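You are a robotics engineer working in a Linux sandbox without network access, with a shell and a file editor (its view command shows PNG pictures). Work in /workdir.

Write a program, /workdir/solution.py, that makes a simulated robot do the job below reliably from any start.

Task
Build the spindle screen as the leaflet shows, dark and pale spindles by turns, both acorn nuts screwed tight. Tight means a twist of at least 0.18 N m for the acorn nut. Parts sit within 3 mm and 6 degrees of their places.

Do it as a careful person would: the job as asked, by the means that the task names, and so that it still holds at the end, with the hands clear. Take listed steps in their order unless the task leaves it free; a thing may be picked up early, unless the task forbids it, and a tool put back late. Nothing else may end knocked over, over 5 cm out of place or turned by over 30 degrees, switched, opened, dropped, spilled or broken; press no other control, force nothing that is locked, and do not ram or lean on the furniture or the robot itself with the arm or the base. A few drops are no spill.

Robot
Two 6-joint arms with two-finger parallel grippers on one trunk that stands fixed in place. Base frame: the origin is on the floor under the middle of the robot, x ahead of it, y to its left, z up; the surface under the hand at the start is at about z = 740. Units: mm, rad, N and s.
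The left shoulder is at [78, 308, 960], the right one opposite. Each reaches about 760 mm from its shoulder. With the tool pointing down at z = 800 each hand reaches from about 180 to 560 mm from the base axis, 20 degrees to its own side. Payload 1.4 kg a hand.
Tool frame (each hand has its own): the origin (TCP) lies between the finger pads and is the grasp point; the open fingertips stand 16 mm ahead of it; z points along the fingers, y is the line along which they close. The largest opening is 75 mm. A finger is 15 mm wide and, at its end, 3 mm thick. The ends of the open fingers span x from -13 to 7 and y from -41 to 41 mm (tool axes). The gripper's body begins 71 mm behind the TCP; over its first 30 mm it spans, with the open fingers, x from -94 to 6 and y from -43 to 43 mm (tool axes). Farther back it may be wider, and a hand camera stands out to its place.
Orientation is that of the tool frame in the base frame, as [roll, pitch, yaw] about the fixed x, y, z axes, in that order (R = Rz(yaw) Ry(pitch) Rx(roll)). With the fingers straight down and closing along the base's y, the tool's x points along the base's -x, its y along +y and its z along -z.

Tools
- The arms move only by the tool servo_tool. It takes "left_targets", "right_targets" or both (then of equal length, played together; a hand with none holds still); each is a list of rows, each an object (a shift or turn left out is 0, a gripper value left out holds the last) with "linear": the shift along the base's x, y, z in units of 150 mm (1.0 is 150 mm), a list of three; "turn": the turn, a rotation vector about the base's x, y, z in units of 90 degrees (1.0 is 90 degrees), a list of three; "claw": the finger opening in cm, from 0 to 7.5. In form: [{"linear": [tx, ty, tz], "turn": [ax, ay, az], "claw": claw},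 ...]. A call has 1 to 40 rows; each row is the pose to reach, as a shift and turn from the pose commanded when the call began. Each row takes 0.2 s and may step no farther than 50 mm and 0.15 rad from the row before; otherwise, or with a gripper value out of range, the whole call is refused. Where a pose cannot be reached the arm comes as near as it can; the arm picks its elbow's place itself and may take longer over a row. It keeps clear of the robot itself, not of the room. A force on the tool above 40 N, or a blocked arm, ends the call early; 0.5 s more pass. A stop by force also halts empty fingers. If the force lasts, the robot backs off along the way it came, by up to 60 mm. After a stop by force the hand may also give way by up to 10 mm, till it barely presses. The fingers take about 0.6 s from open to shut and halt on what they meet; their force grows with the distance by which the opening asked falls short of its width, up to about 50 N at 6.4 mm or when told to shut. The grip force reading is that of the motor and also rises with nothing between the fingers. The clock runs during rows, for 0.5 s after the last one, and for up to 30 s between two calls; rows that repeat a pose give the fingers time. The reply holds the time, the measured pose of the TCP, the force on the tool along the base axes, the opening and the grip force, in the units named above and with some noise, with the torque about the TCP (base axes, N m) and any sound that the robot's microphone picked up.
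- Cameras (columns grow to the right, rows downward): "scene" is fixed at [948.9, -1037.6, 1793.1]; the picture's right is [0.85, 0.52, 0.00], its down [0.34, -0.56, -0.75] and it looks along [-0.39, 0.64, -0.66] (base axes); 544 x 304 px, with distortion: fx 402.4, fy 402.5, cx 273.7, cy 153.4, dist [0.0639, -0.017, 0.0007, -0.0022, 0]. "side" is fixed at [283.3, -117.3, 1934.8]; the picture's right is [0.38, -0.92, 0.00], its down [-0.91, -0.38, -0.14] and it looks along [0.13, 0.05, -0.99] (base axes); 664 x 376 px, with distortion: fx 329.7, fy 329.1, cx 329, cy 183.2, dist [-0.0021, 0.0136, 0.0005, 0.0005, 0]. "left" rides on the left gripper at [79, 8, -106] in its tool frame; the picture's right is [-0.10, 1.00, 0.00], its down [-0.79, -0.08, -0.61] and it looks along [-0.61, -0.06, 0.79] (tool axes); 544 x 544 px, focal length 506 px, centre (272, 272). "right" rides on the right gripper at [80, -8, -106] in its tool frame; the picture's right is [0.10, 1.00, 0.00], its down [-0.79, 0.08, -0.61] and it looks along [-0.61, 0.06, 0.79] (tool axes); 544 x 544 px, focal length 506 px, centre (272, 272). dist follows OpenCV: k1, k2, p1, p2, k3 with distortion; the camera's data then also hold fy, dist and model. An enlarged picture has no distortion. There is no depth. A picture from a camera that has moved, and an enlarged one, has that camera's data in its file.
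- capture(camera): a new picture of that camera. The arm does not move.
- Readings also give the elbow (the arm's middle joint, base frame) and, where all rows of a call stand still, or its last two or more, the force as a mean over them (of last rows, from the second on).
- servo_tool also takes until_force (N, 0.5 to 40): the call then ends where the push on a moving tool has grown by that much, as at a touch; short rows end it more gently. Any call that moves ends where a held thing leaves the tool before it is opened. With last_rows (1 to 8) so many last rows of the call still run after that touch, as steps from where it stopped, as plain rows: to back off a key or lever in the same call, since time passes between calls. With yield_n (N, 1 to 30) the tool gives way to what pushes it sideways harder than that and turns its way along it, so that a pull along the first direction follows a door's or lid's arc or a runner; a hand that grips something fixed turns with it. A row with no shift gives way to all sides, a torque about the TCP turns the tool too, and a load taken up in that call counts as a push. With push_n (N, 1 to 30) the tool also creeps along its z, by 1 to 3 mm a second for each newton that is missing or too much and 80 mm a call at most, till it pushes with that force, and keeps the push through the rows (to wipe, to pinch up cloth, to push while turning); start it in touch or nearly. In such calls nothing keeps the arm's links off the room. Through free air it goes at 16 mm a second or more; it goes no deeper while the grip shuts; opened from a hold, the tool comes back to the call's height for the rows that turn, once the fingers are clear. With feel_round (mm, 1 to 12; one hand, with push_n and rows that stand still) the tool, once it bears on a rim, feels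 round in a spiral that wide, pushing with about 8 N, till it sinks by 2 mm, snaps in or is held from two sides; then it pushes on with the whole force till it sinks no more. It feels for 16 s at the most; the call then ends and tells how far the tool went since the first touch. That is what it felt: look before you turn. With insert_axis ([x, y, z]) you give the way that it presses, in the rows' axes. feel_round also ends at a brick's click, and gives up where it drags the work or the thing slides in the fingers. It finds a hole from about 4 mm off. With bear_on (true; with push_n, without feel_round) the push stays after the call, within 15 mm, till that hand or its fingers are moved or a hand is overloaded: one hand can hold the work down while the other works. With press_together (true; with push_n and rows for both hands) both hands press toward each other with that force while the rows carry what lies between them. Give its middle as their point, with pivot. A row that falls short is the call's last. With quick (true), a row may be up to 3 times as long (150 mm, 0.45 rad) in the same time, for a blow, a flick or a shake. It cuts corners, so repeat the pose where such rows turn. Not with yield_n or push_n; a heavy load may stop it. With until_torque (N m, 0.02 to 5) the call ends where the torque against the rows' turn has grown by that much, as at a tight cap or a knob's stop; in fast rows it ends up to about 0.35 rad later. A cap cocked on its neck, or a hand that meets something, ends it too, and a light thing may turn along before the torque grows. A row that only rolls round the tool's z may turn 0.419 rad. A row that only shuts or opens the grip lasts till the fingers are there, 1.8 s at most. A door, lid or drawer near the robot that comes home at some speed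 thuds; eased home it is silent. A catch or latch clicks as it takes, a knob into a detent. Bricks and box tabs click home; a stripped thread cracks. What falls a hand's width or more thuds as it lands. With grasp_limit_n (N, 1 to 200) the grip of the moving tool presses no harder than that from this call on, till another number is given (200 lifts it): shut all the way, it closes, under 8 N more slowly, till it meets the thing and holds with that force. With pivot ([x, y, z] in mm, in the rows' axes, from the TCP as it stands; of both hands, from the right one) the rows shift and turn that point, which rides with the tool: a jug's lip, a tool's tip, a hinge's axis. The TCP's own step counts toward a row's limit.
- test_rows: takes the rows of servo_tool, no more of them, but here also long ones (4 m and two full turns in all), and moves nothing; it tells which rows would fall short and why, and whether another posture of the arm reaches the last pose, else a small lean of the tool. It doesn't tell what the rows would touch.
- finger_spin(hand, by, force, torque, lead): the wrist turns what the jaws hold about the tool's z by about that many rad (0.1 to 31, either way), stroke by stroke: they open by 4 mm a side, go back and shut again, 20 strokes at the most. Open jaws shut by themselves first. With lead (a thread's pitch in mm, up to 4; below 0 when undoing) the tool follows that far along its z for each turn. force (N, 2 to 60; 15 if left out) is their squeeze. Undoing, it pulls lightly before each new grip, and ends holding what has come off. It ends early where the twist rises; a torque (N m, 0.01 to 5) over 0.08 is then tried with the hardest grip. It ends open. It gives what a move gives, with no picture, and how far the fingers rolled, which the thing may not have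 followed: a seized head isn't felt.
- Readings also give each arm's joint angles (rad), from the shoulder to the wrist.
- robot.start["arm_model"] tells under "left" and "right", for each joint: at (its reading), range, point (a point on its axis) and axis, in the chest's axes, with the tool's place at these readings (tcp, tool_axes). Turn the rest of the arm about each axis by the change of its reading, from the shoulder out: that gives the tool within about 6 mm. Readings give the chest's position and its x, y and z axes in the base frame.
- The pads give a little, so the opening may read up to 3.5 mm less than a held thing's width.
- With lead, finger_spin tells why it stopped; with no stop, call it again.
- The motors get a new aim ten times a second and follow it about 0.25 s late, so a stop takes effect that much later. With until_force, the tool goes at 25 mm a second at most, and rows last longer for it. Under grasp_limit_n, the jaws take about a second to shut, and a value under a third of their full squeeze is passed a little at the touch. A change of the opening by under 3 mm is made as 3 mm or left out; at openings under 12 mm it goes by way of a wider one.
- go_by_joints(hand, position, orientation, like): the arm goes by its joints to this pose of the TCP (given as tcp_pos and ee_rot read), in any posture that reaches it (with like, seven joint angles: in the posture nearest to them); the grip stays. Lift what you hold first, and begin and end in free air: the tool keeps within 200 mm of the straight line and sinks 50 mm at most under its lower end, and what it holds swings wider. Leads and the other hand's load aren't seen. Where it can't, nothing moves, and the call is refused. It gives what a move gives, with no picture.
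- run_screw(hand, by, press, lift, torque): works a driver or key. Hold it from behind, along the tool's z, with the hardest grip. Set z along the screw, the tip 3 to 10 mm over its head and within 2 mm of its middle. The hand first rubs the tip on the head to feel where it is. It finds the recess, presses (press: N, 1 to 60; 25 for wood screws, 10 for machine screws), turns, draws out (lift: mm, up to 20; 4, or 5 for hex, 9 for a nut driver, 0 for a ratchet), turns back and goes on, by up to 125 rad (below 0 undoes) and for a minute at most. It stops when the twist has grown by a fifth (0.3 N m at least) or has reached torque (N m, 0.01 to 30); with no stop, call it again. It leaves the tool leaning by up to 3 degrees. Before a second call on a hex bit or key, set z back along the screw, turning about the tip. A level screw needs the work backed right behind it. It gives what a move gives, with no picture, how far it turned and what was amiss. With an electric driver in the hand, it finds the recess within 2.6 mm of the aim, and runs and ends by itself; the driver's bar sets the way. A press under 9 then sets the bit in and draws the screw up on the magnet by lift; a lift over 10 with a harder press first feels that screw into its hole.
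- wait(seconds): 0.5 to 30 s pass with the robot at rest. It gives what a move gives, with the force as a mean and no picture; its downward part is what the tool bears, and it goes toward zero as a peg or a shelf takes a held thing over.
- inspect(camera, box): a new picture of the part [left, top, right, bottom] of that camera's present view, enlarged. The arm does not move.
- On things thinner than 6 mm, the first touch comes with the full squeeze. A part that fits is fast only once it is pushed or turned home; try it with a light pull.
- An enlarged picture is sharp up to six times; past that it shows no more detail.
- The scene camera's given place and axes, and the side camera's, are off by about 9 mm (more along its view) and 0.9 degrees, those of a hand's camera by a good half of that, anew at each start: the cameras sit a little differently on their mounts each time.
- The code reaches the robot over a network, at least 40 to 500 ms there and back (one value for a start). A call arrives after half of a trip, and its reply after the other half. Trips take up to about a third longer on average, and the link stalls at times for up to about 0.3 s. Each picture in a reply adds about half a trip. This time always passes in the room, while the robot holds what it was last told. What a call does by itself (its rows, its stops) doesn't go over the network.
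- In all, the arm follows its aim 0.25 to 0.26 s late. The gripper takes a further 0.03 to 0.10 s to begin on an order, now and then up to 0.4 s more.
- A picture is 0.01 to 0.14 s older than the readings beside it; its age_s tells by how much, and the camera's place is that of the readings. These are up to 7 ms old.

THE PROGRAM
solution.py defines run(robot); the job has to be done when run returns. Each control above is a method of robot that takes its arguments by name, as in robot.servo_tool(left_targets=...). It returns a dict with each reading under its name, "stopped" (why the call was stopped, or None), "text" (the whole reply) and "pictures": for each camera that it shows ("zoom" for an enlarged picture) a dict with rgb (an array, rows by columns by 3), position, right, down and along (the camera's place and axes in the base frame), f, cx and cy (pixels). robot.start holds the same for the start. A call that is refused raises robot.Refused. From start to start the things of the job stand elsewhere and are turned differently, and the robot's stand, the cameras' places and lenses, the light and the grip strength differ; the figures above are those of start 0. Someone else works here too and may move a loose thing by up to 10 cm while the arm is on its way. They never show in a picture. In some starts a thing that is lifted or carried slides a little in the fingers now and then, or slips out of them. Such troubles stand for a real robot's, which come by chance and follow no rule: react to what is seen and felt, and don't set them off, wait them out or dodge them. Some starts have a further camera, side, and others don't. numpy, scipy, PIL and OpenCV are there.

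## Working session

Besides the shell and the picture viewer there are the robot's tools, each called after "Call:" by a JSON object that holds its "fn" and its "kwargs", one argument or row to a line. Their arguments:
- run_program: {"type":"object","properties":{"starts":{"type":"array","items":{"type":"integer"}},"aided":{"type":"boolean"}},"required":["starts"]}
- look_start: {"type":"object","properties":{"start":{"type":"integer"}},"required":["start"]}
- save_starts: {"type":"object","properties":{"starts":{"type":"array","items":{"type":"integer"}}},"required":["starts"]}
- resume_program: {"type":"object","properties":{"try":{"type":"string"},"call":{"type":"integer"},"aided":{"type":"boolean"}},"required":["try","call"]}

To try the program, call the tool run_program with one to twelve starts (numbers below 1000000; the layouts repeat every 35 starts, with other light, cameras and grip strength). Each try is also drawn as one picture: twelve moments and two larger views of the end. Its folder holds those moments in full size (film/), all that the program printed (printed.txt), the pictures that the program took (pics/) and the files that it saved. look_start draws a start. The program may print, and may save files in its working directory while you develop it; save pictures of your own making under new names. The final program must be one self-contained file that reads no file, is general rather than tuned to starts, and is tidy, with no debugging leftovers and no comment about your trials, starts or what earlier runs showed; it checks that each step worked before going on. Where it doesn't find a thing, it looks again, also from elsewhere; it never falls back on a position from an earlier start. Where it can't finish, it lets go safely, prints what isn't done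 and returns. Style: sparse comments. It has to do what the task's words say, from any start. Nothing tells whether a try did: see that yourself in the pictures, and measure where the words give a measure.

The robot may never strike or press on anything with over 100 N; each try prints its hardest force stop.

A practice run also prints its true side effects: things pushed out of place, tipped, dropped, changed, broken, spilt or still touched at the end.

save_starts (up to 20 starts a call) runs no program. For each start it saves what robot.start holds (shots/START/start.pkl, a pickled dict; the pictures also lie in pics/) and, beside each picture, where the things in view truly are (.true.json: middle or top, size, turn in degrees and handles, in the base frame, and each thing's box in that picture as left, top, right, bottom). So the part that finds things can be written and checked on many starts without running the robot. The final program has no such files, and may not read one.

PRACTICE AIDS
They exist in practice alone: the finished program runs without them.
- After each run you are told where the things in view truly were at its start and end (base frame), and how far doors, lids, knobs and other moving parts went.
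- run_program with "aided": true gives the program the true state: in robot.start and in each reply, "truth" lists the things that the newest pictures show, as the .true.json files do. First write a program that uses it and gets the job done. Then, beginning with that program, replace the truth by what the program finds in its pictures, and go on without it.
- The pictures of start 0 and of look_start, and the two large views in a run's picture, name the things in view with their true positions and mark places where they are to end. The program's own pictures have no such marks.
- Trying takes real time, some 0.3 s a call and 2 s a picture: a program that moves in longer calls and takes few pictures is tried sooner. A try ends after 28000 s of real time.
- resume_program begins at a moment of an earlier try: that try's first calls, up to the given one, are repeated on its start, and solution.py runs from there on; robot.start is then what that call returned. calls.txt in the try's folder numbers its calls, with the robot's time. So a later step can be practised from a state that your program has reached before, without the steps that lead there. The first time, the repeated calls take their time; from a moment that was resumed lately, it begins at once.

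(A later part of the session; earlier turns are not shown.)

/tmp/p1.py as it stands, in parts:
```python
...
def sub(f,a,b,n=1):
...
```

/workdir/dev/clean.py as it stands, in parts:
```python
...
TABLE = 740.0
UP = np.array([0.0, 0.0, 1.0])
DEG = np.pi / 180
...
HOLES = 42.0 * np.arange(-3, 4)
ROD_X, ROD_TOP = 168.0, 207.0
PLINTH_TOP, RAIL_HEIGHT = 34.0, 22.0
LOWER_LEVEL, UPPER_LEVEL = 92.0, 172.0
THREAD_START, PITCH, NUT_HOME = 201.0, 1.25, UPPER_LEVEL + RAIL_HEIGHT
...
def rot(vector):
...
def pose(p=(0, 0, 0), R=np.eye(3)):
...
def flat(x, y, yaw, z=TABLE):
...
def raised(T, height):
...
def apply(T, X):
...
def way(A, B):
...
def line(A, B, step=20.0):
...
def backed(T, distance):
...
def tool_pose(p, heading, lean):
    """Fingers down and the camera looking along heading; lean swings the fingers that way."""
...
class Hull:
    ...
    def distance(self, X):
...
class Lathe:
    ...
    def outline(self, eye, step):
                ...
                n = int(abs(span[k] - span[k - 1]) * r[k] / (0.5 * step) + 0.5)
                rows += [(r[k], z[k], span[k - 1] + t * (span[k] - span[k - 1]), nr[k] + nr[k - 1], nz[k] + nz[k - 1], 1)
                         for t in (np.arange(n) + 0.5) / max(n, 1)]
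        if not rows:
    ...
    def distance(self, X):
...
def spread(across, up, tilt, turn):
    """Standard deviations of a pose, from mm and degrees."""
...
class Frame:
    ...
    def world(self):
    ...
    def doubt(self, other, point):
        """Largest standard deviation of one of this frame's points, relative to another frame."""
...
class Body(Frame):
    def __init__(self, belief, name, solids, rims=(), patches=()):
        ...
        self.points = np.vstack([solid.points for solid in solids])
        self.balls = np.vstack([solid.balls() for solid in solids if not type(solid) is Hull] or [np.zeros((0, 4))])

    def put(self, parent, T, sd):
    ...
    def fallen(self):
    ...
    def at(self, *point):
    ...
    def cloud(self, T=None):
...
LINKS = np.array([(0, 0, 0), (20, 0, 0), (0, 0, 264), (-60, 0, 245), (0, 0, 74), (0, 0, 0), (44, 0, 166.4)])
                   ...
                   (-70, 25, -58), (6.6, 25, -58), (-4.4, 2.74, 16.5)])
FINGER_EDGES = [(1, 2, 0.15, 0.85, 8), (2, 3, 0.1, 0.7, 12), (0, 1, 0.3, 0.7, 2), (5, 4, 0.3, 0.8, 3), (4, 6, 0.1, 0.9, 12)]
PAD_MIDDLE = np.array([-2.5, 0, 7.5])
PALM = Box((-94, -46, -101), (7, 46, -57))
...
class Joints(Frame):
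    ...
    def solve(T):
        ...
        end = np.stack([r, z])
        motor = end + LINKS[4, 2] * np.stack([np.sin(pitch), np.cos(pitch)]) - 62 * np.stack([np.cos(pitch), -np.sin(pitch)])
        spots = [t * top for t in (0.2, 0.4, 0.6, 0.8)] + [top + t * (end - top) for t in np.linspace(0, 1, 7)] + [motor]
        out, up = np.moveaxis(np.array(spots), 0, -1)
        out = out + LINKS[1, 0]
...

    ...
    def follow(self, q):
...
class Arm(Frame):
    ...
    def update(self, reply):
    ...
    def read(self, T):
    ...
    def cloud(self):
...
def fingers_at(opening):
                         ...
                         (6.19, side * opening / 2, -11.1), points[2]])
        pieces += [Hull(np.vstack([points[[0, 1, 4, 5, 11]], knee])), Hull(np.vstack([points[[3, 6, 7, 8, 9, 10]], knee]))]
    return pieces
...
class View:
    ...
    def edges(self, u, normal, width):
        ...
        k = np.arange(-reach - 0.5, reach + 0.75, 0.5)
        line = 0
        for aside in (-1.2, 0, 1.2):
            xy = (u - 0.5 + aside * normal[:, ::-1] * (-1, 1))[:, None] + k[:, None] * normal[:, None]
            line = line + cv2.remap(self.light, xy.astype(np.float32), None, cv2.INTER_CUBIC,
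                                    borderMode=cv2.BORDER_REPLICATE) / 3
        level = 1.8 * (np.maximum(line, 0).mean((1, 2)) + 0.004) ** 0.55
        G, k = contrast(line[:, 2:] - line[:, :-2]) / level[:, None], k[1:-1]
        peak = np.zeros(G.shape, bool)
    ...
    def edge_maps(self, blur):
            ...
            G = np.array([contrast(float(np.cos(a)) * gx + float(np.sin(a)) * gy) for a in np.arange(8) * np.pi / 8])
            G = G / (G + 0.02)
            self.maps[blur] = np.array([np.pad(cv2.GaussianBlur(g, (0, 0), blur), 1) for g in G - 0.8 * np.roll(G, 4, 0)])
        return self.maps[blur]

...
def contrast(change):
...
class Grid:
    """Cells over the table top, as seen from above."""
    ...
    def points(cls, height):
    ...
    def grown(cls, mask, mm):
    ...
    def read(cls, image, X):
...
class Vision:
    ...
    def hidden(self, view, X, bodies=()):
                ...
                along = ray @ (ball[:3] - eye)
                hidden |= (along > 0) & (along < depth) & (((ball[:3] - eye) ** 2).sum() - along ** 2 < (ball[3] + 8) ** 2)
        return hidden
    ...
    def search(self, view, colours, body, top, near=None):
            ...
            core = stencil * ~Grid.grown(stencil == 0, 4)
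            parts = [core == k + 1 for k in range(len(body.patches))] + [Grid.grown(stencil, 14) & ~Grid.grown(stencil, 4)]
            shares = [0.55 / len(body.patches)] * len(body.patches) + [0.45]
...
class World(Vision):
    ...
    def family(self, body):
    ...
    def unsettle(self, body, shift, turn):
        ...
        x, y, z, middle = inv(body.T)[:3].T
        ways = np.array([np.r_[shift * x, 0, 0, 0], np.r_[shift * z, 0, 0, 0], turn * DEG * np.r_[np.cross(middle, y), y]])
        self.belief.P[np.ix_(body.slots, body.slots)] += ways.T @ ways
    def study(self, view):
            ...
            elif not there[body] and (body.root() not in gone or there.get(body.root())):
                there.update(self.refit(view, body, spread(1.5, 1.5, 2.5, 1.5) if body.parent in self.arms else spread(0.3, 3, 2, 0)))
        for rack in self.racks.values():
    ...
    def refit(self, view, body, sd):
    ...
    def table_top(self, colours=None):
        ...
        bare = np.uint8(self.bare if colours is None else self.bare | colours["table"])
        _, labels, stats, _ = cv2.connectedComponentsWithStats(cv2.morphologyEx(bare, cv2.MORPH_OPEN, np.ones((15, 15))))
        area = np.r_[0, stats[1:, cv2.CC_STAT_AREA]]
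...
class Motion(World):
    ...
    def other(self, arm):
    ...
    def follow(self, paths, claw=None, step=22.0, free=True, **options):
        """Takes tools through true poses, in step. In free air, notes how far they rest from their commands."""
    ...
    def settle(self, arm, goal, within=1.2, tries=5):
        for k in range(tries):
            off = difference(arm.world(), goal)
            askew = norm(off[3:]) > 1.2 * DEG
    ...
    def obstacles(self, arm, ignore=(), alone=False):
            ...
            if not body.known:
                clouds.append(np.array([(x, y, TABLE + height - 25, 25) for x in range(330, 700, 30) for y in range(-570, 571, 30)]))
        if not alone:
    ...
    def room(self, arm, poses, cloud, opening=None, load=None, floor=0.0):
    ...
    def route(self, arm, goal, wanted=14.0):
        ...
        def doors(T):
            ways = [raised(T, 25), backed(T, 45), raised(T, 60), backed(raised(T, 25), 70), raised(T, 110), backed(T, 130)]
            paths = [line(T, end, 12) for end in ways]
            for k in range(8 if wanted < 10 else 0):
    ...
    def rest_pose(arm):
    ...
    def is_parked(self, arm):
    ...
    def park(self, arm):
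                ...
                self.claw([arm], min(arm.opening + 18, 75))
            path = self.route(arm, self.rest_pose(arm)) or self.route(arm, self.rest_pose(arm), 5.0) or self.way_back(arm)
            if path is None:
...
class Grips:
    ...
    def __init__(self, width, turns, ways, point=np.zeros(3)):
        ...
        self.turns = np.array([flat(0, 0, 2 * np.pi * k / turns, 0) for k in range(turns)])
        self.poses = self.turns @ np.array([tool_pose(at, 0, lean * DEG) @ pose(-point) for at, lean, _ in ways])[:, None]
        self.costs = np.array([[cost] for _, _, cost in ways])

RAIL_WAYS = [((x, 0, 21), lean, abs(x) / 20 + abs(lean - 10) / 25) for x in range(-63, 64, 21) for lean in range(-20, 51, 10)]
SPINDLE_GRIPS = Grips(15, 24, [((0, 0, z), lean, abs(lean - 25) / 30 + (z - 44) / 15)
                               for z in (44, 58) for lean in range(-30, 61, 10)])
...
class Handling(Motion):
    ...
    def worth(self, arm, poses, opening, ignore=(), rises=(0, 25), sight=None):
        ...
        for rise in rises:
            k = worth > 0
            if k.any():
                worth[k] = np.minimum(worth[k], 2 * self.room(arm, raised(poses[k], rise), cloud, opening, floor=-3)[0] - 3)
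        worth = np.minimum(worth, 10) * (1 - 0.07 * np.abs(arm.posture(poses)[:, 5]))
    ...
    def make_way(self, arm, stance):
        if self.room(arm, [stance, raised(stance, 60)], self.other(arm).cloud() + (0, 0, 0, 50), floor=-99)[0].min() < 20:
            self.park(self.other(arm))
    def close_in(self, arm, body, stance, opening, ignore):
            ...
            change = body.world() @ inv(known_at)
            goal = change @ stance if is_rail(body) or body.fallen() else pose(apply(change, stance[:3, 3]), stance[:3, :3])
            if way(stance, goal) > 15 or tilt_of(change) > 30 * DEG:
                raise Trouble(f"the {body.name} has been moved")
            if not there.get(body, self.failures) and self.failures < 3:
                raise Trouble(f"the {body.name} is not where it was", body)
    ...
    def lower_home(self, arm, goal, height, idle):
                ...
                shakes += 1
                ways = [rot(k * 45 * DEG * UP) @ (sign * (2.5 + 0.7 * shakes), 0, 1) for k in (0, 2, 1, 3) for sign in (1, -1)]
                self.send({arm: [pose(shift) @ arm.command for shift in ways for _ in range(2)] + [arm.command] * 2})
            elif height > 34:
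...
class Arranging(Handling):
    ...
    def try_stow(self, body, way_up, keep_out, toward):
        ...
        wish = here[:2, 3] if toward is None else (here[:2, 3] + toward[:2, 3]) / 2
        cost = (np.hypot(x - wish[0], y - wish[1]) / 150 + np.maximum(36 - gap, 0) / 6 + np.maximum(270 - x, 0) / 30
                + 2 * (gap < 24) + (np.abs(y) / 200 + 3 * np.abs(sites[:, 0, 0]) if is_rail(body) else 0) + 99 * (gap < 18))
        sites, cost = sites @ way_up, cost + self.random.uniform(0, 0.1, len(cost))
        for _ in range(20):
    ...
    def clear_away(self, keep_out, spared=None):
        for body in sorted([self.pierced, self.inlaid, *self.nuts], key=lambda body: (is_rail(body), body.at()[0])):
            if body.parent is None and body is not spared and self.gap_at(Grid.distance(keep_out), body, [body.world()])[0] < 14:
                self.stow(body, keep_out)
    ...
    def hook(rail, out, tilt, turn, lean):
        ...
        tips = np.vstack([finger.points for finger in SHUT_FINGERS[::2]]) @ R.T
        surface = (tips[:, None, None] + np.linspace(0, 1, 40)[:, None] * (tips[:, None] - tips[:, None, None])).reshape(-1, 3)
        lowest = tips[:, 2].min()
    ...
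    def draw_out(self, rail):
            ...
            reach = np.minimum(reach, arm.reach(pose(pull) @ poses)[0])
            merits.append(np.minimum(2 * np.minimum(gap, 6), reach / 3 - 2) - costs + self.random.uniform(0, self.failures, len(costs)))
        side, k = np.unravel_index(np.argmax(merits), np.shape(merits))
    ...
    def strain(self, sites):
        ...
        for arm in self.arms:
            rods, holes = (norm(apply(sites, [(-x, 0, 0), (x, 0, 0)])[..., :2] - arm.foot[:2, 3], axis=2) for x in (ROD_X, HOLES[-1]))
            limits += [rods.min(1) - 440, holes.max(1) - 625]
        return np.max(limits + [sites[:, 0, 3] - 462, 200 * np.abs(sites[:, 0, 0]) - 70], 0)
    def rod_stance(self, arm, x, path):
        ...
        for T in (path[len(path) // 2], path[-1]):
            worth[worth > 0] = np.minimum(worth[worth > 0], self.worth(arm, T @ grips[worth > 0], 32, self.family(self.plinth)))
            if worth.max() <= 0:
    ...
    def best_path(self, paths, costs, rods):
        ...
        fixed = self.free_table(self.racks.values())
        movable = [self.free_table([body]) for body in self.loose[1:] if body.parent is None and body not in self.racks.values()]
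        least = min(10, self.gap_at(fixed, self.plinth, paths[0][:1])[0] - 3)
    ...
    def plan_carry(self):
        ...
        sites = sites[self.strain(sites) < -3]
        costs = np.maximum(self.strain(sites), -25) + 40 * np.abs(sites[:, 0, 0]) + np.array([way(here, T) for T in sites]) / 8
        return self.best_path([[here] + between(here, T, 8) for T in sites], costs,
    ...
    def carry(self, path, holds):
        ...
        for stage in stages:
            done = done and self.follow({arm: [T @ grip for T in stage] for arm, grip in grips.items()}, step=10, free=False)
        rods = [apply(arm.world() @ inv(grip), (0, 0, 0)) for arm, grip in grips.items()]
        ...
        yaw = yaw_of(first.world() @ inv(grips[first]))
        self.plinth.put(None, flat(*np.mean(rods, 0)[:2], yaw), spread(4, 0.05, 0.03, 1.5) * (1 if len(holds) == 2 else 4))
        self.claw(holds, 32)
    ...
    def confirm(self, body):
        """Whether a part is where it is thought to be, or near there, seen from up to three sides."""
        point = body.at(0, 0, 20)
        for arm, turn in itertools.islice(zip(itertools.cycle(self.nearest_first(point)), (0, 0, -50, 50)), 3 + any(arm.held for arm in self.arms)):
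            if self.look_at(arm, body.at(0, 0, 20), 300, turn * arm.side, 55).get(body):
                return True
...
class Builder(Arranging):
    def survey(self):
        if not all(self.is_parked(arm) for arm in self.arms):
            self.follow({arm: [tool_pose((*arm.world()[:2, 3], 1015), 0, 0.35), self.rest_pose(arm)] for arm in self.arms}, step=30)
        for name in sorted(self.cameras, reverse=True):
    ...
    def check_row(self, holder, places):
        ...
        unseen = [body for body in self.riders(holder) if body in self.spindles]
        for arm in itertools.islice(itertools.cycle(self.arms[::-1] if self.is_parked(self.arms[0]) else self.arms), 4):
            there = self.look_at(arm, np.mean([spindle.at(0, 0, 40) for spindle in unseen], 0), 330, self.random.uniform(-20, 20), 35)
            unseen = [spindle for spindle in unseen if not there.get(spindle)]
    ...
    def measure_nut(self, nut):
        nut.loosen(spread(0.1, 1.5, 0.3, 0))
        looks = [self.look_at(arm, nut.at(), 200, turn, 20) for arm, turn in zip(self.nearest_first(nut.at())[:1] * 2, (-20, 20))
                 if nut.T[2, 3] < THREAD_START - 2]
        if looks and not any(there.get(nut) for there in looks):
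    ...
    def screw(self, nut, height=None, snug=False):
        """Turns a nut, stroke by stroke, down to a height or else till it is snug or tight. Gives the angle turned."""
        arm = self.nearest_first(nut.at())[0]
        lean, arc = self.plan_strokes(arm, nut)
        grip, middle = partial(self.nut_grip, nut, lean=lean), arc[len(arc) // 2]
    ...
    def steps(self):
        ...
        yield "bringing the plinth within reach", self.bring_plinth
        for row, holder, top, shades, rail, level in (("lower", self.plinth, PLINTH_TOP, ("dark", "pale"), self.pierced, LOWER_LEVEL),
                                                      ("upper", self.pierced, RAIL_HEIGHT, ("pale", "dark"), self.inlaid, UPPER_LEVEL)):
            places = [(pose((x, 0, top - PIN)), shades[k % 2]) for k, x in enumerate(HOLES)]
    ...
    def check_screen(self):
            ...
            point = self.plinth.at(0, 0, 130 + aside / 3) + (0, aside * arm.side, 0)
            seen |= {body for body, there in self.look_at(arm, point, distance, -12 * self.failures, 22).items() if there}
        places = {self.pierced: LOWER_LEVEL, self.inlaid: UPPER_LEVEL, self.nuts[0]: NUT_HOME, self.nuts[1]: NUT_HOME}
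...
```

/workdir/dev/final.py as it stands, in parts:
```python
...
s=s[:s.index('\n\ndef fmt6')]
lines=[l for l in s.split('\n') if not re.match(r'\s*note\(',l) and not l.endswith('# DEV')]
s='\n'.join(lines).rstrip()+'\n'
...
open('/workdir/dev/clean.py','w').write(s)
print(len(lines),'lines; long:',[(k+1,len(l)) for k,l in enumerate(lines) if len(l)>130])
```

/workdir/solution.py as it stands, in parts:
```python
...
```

```bash
cd /workdir; cat > /tmp/p14.py <<'EOF'
exec(open('/tmp/p1.py').read().split("sub('1_base.py'")[0])
sub('1_base.py','''                rows += [(r[k], z[k], span[k - 1] + t * (span[k] - span[k - 1]), nr[k] + nr[k - 1], nz[k] + nz[k - 1], 1)
                         for t in (np.arange(n) + 0.5) / max(n, 1)]''','''                normal = nr[k] + nr[k - 1], nz[k] + nz[k - 1]
                rows += [(r[k], z[k], span[k - 1] + t * (span[k] - span[k - 1]), *normal, 1)
                         for t in (np.arange(n) + 0.5) / max(n, 1)]''')
sub('1_base.py','''if not type(solid) is Hull]''','''if type(solid) is not Hull]''')
sub('2_arm.py','''FINGER_EDGES = [(1, 2, 0.15, 0.85, 8), (2, 3, 0.1, 0.7, 12), (0, 1, 0.3, 0.7, 2), (5, 4, 0.3, 0.8, 3), (4, 6, 0.1, 0.9, 12)]''',
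'''FINGER_EDGES = [(1, 2, 0.15, 0.85, 8), (2, 3, 0.1, 0.7, 12), (0, 1, 0.3, 0.7, 2), (5, 4, 0.3, 0.8, 3),
                (4, 6, 0.1, 0.9, 12)]''')
sub('2_arm.py','''        motor = end + LINKS[4, 2] * np.stack([np.sin(pitch), np.cos(pitch)]) - 62 * np.stack([np.cos(pitch), -np.sin(pitch)])
        spots = [t * top for t in (0.2, 0.4, 0.6, 0.8)] + [top + t * (end - top) for t in np.linspace(0, 1, 7)] + [motor]
        out, up = np.moveaxis(np.array(spots), 0, -1)''','''        ahead, aside = np.stack([np.sin(pitch), np.cos(pitch)]), np.stack([np.cos(pitch), -np.sin(pitch)])
        spots = [t * top for t in (0.2, 0.4, 0.6, 0.8)] + [top + t * (end - top) for t in np.linspace(0, 1, 7)]
        out, up = np.moveaxis(np.array(spots + [end + LINKS[4, 2] * ahead - 62 * aside]), 0, -1)''')
sub('2_arm.py','''        pieces += [Hull(np.vstack([points[[0, 1, 4, 5, 11]], knee])), Hull(np.vstack([points[[3, 6, 7, 8, 9, 10]], knee]))]''',
'''        pieces += [Hull(np.vstack([points[ends], knee])) for ends in ([0, 1, 4, 5, 11], [3, 6, 7, 8, 9, 10])]''')
sub('3_vision.py','''            G = G / (G + 0.02)
            self.maps[blur] = np.array([np.pad(cv2.GaussianBlur(g, (0, 0), blur), 1) for g in G - 0.8 * np.roll(G, 4, 0)])''','''            G = G / (G + 0.02)
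            G = G - 0.8 * np.roll(G, 4, 0)
            self.maps[blur] = np.array([np.pad(cv2.GaussianBlur(g, (0, 0), blur), 1) for g in G])''')
sub('3_vision.py','''                hidden |= (along > 0) & (along < depth) & (((ball[:3] - eye) ** 2).sum() - along ** 2 < (ball[3] + 8) ** 2)''',
'''                through = ((ball[:3] - eye) ** 2).sum() - along ** 2 < (ball[3] + 8) ** 2
                hidden |= through & (along > 0) & (along < depth)''')
sub('3_vision.py','''            parts = [core == k + 1 for k in range(len(body.patches))] + [Grid.grown(stencil, 14) & ~Grid.grown(stencil, 4)]''',
'''            ring = Grid.grown(stencil, 14) & ~Grid.grown(stencil, 4)
            parts = [core == k + 1 for k in range(len(body.patches))] + [ring]''')
sub('3_vision.py','''        line = 0
        for aside''','''        profile = 0
        for aside''')
sub('3_vision.py','''            line = line + cv2.remap(self.light, xy.astype(np.float32), None, cv2.INTER_CUBIC,
                                    borderMode=cv2.BORDER_REPLICATE) / 3
        level = 1.8 * (np.maximum(line, 0).mean((1, 2)) + 0.004) ** 0.55
        G, k = contrast(line[:, 2:] - line[:, :-2]) / level[:, None], k[1:-1]''','''            profile = profile + cv2.remap(self.light, xy.astype(np.float32), None, cv2.INTER_CUBIC,
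                                          borderMode=cv2.BORDER_REPLICATE) / 3
        level = 1.8 * (np.maximum(profile, 0).mean((1, 2)) + 0.004) ** 0.55
        G, k = contrast(profile[:, 2:] - profile[:, :-2]) / level[:, None], k[1:-1]''')
sub('4_world.py','''        ways = np.array([np.r_[shift * x, 0, 0, 0], np.r_[shift * z, 0, 0, 0], turn * DEG * np.r_[np.cross(middle, y), y]])''',
'''        swivel = turn * DEG * np.r_[np.cross(middle, y), y]
        ways = np.array([np.r_[shift * x, 0, 0, 0], np.r_[shift * z, 0, 0, 0], swivel])''')
sub('4_world.py','''                there.update(self.refit(view, body, spread(1.5, 1.5, 2.5, 1.5) if body.parent in self.arms else spread(0.3, 3, 2, 0)))''',
'''                sd = spread(1.5, 1.5, 2.5, 1.5) if body.parent in self.arms else spread(0.3, 3, 2, 0)
                there.update(self.refit(view, body, sd))''')
sub('4_world.py','''        _, labels, stats, _ = cv2.connectedComponentsWithStats(cv2.morphologyEx(bare, cv2.MORPH_OPEN, np.ones((15, 15))))''',
'''        bare = cv2.morphologyEx(bare, cv2.MORPH_OPEN, np.ones((15, 15)))
        _, labels, stats, _ = cv2.connectedComponentsWithStats(bare)''')
sub('5_motion.py','''                clouds.append(np.array([(x, y, TABLE + height - 25, 25) for x in range(330, 700, 30) for y in range(-570, 571, 30)]))''',
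'''                anywhere = itertools.product(range(330, 700, 30), range(-570, 571, 30))
                clouds.append(np.array([(x, y, TABLE + height - 25, 25) for x, y in anywhere]))''')
sub('5_motion.py','''            ways = [raised(T, 25), backed(T, 45), raised(T, 60), backed(raised(T, 25), 70), raised(T, 110), backed(T, 130)]
            paths = [line(T, end, 12) for end in ways]''','''            ends = [raised(T, 25), backed(T, 45), raised(T, 60), backed(raised(T, 25), 70), raised(T, 110),
                    backed(T, 130)]
            paths = [line(T, end, 12) for end in ends]''')
sub('5_motion.py','''            path = self.route(arm, self.rest_pose(arm)) or self.route(arm, self.rest_pose(arm), 5.0) or self.way_back(arm)''',
'''            rest = self.rest_pose(arm)
            path = self.route(arm, rest) or self.route(arm, rest, 5.0) or self.way_back(arm)''')
sub('5_motion.py','''        for k in range(tries):
            off''','''        for _ in range(tries):
            off''')
sub('6_job.py','''        self.poses = self.turns @ np.array([tool_pose(at, 0, lean * DEG) @ pose(-point) for at, lean, _ in ways])[:, None]''',
'''        poses = np.array([tool_pose(at, 0, lean * DEG) @ pose(-point) for at, lean, _ in ways])
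        self.poses = self.turns @ poses[:, None]''')
sub('6_job.py','''RAIL_WAYS = [((x, 0, 21), lean, abs(x) / 20 + abs(lean - 10) / 25) for x in range(-63, 64, 21) for lean in range(-20, 51, 10)]''',
'''RAIL_WAYS = [((x, 0, 21), lean, abs(x) / 20 + abs(lean - 10) / 25)
             for x in range(-63, 64, 21) for lean in range(-20, 51, 10)]''')
sub('6_job.py','''                worth[k] = np.minimum(worth[k], 2 * self.room(arm, raised(poses[k], rise), cloud, opening, floor=-3)[0] - 3)''',
'''                gap = self.room(arm, raised(poses[k], rise), cloud, opening, floor=-3)[0]
                worth[k] = np.minimum(worth[k], 2 * gap - 3)''')
sub('6_job.py','''        if self.room(arm, [stance, raised(stance, 60)], self.other(arm).cloud() + (0, 0, 0, 50), floor=-99)[0].min() < 20:''',
'''        cloud = self.other(arm).cloud() + (0, 0, 0, 50)
        if self.room(arm, [stance, raised(stance, 60)], cloud, floor=-99)[0].min() < 20:''')
sub('6_job.py','''            goal = change @ stance if is_rail(body) or body.fallen() else pose(apply(change, stance[:3, 3]), stance[:3, :3])''',
'''            goal = change @ stance
            if not is_rail(body) and not body.fallen():
                goal[:3, :3] = stance[:3, :3]''')
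sub('6_job.py','''there.get(body, self.failures) and''','''there.get(body, self.failures > 0) and''')
sub('6_job.py','''                ways = [rot(k * 45 * DEG * UP) @ (sign * (2.5 + 0.7 * shakes), 0, 1) for k in (0, 2, 1, 3) for sign in (1, -1)]''',
'''                ways = [rot(k * 45 * DEG * UP) @ (sign * (2.5 + 0.7 * shakes), 0, 1)
                        for k in (0, 2, 1, 3) for sign in (1, -1)]''')
sub('6_job.py','''        cost = (np.hypot(x - wish[0], y - wish[1]) / 150 + np.maximum(36 - gap, 0) / 6 + np.maximum(270 - x, 0) / 30
                + 2 * (gap < 24) + (np.abs(y) / 200 + 3 * np.abs(sites[:, 0, 0]) if is_rail(body) else 0) + 99 * (gap < 18))
''','''        cost = (np.hypot(x - wish[0], y - wish[1]) / 150 + np.maximum(270 - x, 0) / 30
                + np.maximum(36 - gap, 0) / 6 + 2 * (gap < 24) + 99 * (gap < 18))
        if is_rail(body):
            cost += np.abs(y) / 200 + 3 * np.abs(sites[:, 0, 0])
''')
sub('6_job.py','''        for body in sorted([self.pierced, self.inlaid, *self.nuts], key=lambda body: (is_rail(body), body.at()[0])):
            if body.parent is None and body is not spared and self.gap_at(Grid.distance(keep_out), body, [body.world()])[0] < 14:''',
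'''        free = Grid.distance(keep_out)
        for body in sorted([self.pierced, self.inlaid, *self.nuts], key=lambda body: (is_rail(body), body.at()[0])):
            if body.parent is None and body is not spared and self.gap_at(free, body, [body.world()])[0] < 14:''')
sub('6_job.py','''        surface = (tips[:, None, None] + np.linspace(0, 1, 40)[:, None] * (tips[:, None] - tips[:, None, None])).reshape(-1, 3)''',
'''        surface = np.vstack([np.linspace(a, b, 40) for a, b in itertools.combinations(tips, 2)])''')
sub('6_job.py','''            merits.append(np.minimum(2 * np.minimum(gap, 6), reach / 3 - 2) - costs + self.random.uniform(0, self.failures, len(costs)))''',
'''            variety = self.random.uniform(0, self.failures, len(costs))
            merits.append(np.minimum(2 * np.minimum(gap, 6), reach / 3 - 2) - costs + variety)''')
sub('6_job.py','''            rods, holes = (norm(apply(sites, [(-x, 0, 0), (x, 0, 0)])[..., :2] - arm.foot[:2, 3], axis=2) for x in (ROD_X, HOLES[-1]))''',
'''            rods, holes = (norm(apply(sites, [(-x, 0, 0), (x, 0, 0)])[..., :2] - arm.foot[:2, 3], axis=2)
                           for x in (ROD_X, HOLES[-1]))''')
sub('6_job.py','''            worth[worth > 0] = np.minimum(worth[worth > 0], self.worth(arm, T @ grips[worth > 0], 32, self.family(self.plinth)))''',
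'''            k = worth > 0
            worth[k] = np.minimum(worth[k], self.worth(arm, T @ grips[k], 32, self.family(self.plinth)))''')
sub('6_job.py','''        movable = [self.free_table([body]) for body in self.loose[1:] if body.parent is None and body not in self.racks.values()]''',
'''        movable = [self.free_table([body]) for body in [self.pierced, self.inlaid, *self.nuts] if body.parent is None]''')
sub('6_job.py','''        costs = np.maximum(self.strain(sites), -25) + 40 * np.abs(sites[:, 0, 0]) + np.array([way(here, T) for T in sites]) / 8''',
'''        costs = np.maximum(self.strain(sites), -25) + 40 * np.abs(sites[:, 0, 0]) + [way(here, T) / 8 for T in sites]''')
sub('6_job.py','''            done = done and self.follow({arm: [T @ grip for T in stage] for arm, grip in grips.items()}, step=10, free=False)''',
'''            paths = {arm: [T @ grip for T in stage] for arm, grip in grips.items()}
            done = done and self.follow(paths, step=10, free=False)''')
sub('6_job.py','''        self.plinth.put(None, flat(*np.mean(rods, 0)[:2], yaw), spread(4, 0.05, 0.03, 1.5) * (1 if len(holds) == 2 else 4))''',
'''        sd = spread(4, 0.05, 0.03, 1.5) * (1 if len(holds) == 2 else 4)
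        self.plinth.put(None, flat(*np.mean(rods, 0)[:2], yaw), sd)''')
sub('6_job.py','''        point = body.at(0, 0, 20)
        for arm, turn in itertools.islice(zip(itertools.cycle(self.nearest_first(point)), (0, 0, -50, 50)), 3 + any(arm.held for arm in self.arms)):
''','''        turns = (0, 0, -50, 50) if any(arm.held for arm in self.arms) else (0, 0, -50)
        for arm, turn in zip(2 * self.nearest_first(body.at()), turns):
''')
sub('6_job.py','''            self.follow({arm: [tool_pose((*arm.world()[:2, 3], 1015), 0, 0.35), self.rest_pose(arm)] for arm in self.arms}, step=30)''',
'''            lifted = {arm: tool_pose((*arm.world()[:2, 3], 1015), 0, 0.35) for arm in self.arms}
            self.follow({arm: [lifted[arm], self.rest_pose(arm)] for arm in self.arms}, step=30)''')
sub('6_job.py','''        for arm in itertools.islice(itertools.cycle(self.arms[::-1] if self.is_parked(self.arms[0]) else self.arms), 4):
            there = self.look_at(arm, np.mean([spindle.at(0, 0, 40) for spindle in unseen], 0), 330, self.random.uniform(-20, 20), 35)''',
'''        for arm in 2 * (self.arms[::-1] if self.is_parked(self.arms[0]) else self.arms):
            middle = np.mean([spindle.at(0, 0, 40) for spindle in unseen], 0)
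            there = self.look_at(arm, middle, 330, self.random.uniform(-20, 20), 35)''')
sub('6_job.py','''        looks = [self.look_at(arm, nut.at(), 200, turn, 20) for arm, turn in zip(self.nearest_first(nut.at())[:1] * 2, (-20, 20))
                 if nut.T[2, 3] < THREAD_START - 2]''','''        arm = self.nearest_first(nut.at())[0]
        looks = [self.look_at(arm, nut.at(), 200, turn, 20) for turn in (-20, 20) if nut.T[2, 3] < THREAD_START - 2]''')
sub('6_job.py','''        for row, holder, top, shades, rail, level in (("lower", self.plinth, PLINTH_TOP, ("dark", "pale"), self.pierced, LOWER_LEVEL),
                                                      ("upper", self.pierced, RAIL_HEIGHT, ("pale", "dark"), self.inlaid, UPPER_LEVEL)):''',
'''        storeys = [("lower", self.plinth, PLINTH_TOP, ("dark", "pale"), self.pierced, LOWER_LEVEL),
                   ("upper", self.pierced, RAIL_HEIGHT, ("pale", "dark"), self.inlaid, UPPER_LEVEL)]
        for row, holder, top, shades, rail, level in storeys:''')
sub('6_job.py','''            seen |= {body for body, there in self.look_at(arm, point, distance, -12 * self.failures, 22).items() if there}''',
'''            there = self.look_at(arm, point, distance, -12 * self.failures, 22)
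            seen |= {body for body in there if there[body]}''')
EOF
cp -r dev/src /tmp/src_before14; python /tmp/p14.py && sh dev/build.sh && sed -i 's/len(l)>130/len(l)>120/' dev/final.py && python dev/final.py
cat > /tmp/unused.py <<'EOF'
import ast,sys,collections
src=open('/workdir/dev/clean.py').read(); t=ast.parse(src)
for f in ast.walk(t):
    if isinstance(f,ast.FunctionDef):
        st={n.id for n in ast.walk(f) if isinstance(n,ast.Name) and isinstance(n.ctx,ast.Store)}|{a.arg for a in f.args.args}
        ld={n.id for n in ast.walk(f) if isinstance(n,ast.Name) and isinstance(n.ctx,ast.Load)}
        u=st-ld-{'_','self','cls'}
        if u: print(f.name,f.lineno,u)
names=collections.Counter([n.id for n in ast.walk(t) if isinstance(n,ast.Name) and isinstance(n.ctx,ast.Load)]+[n.attr for n in ast.walk(t) if isinstance(n,ast.Attribute) and isinstance(n.ctx,ast.Load)])
for f in ast.walk(t):
    if isinstance(f,(ast.FunctionDef,ast.ClassDef)) and not names[f.name] and not f.name.startswith('__'): print('unused def',f.name)
    if isinstance(f,ast.Attribute) and isinstance(f.ctx,ast.Store) and not names[f.attr]: print('unused attr',f.attr)
for n in t.body:
    if isinstance(n,ast.Assign):
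        for m in ast.walk(n):
            if isinstance(m,ast.Name) and isinstance(m.ctx,ast.Store) and not names[m.id]: print('unused global',m.id)
EOF
python /tmp/unused.py
```

```text
2229 lines; long: []
outline 135 {'step'}
unused def run
unused def doubt
```

```bash
cd /workdir; cat > /tmp/p15.py <<'EOF'
exec(open('/tmp/p1.py').read().split("sub('1_base.py'")[0])
sub('4_world.py','''        bare = cv2.morphologyEx(bare, cv2.MORPH_OPEN, np.ones((15, 15)))
        _, labels, stats, _ = cv2.connectedComponentsWithStats(bare)''','''        broad = cv2.morphologyEx(bare, cv2.MORPH_OPEN, np.ones((15, 15)))
        _, labels, stats, _ = cv2.connectedComponentsWithStats(broad)''')
EOF
python /tmp/p15.py; python - <<'EOF'
s=open('/workdir/dev/final.py').read()
s=s.replace("lines=[l","a=s.index('\\n    def doubt('); s=s[:a]+s[s.index('\\n\\nclass Body'):]\nlines=[l")
open('/workdir/dev/final.py','w').write(s)
EOF
sh dev/build.sh; python dev/final.py; python /tmp/unused.py; grep -n -B6 -A2 '^class Body' dev/clean.py; time python dev/mock.py 11 19 2>&1 | tail -20; rm -f runs/026_*/ov/*.pkl; df -h . | tail -1
```

```text
2223 lines; long: []
outline 135 {'step'}
unused def run
333-        """How each error moves this frame: a point X goes by v + w x X, with (v, w) a column."""
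334-        A = np.zeros((6, len(self.belief.P))) if self.parent is None else self.parent.twists()
335-        A[:, self.slots] = self.own_twists()
336-        return A
337-
338-
339:class Body(Frame):
340-    def __init__(self, belief, name, solids, rims=(), patches=()):
341-        super().__init__(belief, None, pose(), np.zeros(6))
start 11 ok calls 590 pics 165 t 1413 cpu 27
     bringing the plint: MOVE [509. -23.] -92.0 [430. -15.] -90.0 2
     bringing the plint: STOW nut [320.  80.] 0.0 39.0
     the inlaid rail: plan inlaid rail -99 None
     the inlaid rail: DRAW right [55.  0. 15.] 0.1
start 19 ok calls 596 pics 165 t 1432 cpu 23
     bringing the plint: MOVE [471.   9.] 99.0 [430. -15.] 90.0 2
     the inlaid rail: plan inlaid rail -99 None
     the inlaid rail: STOW nut [ 272. -240.] 0.0 45.6
     the inlaid rail: DRAW left [ 40. 180.   0.] 9.2
/dev/vda        252G   29G   53G  35% /
real	0m51.624s
user	0m50.839s
sys	0m0.156s
```

```bash
cd /workdir; cp dev/clean.py solution.py; python -c "import solution"; cp dev/clean.py dev/clean_028.py
```

```text
(no output)
```

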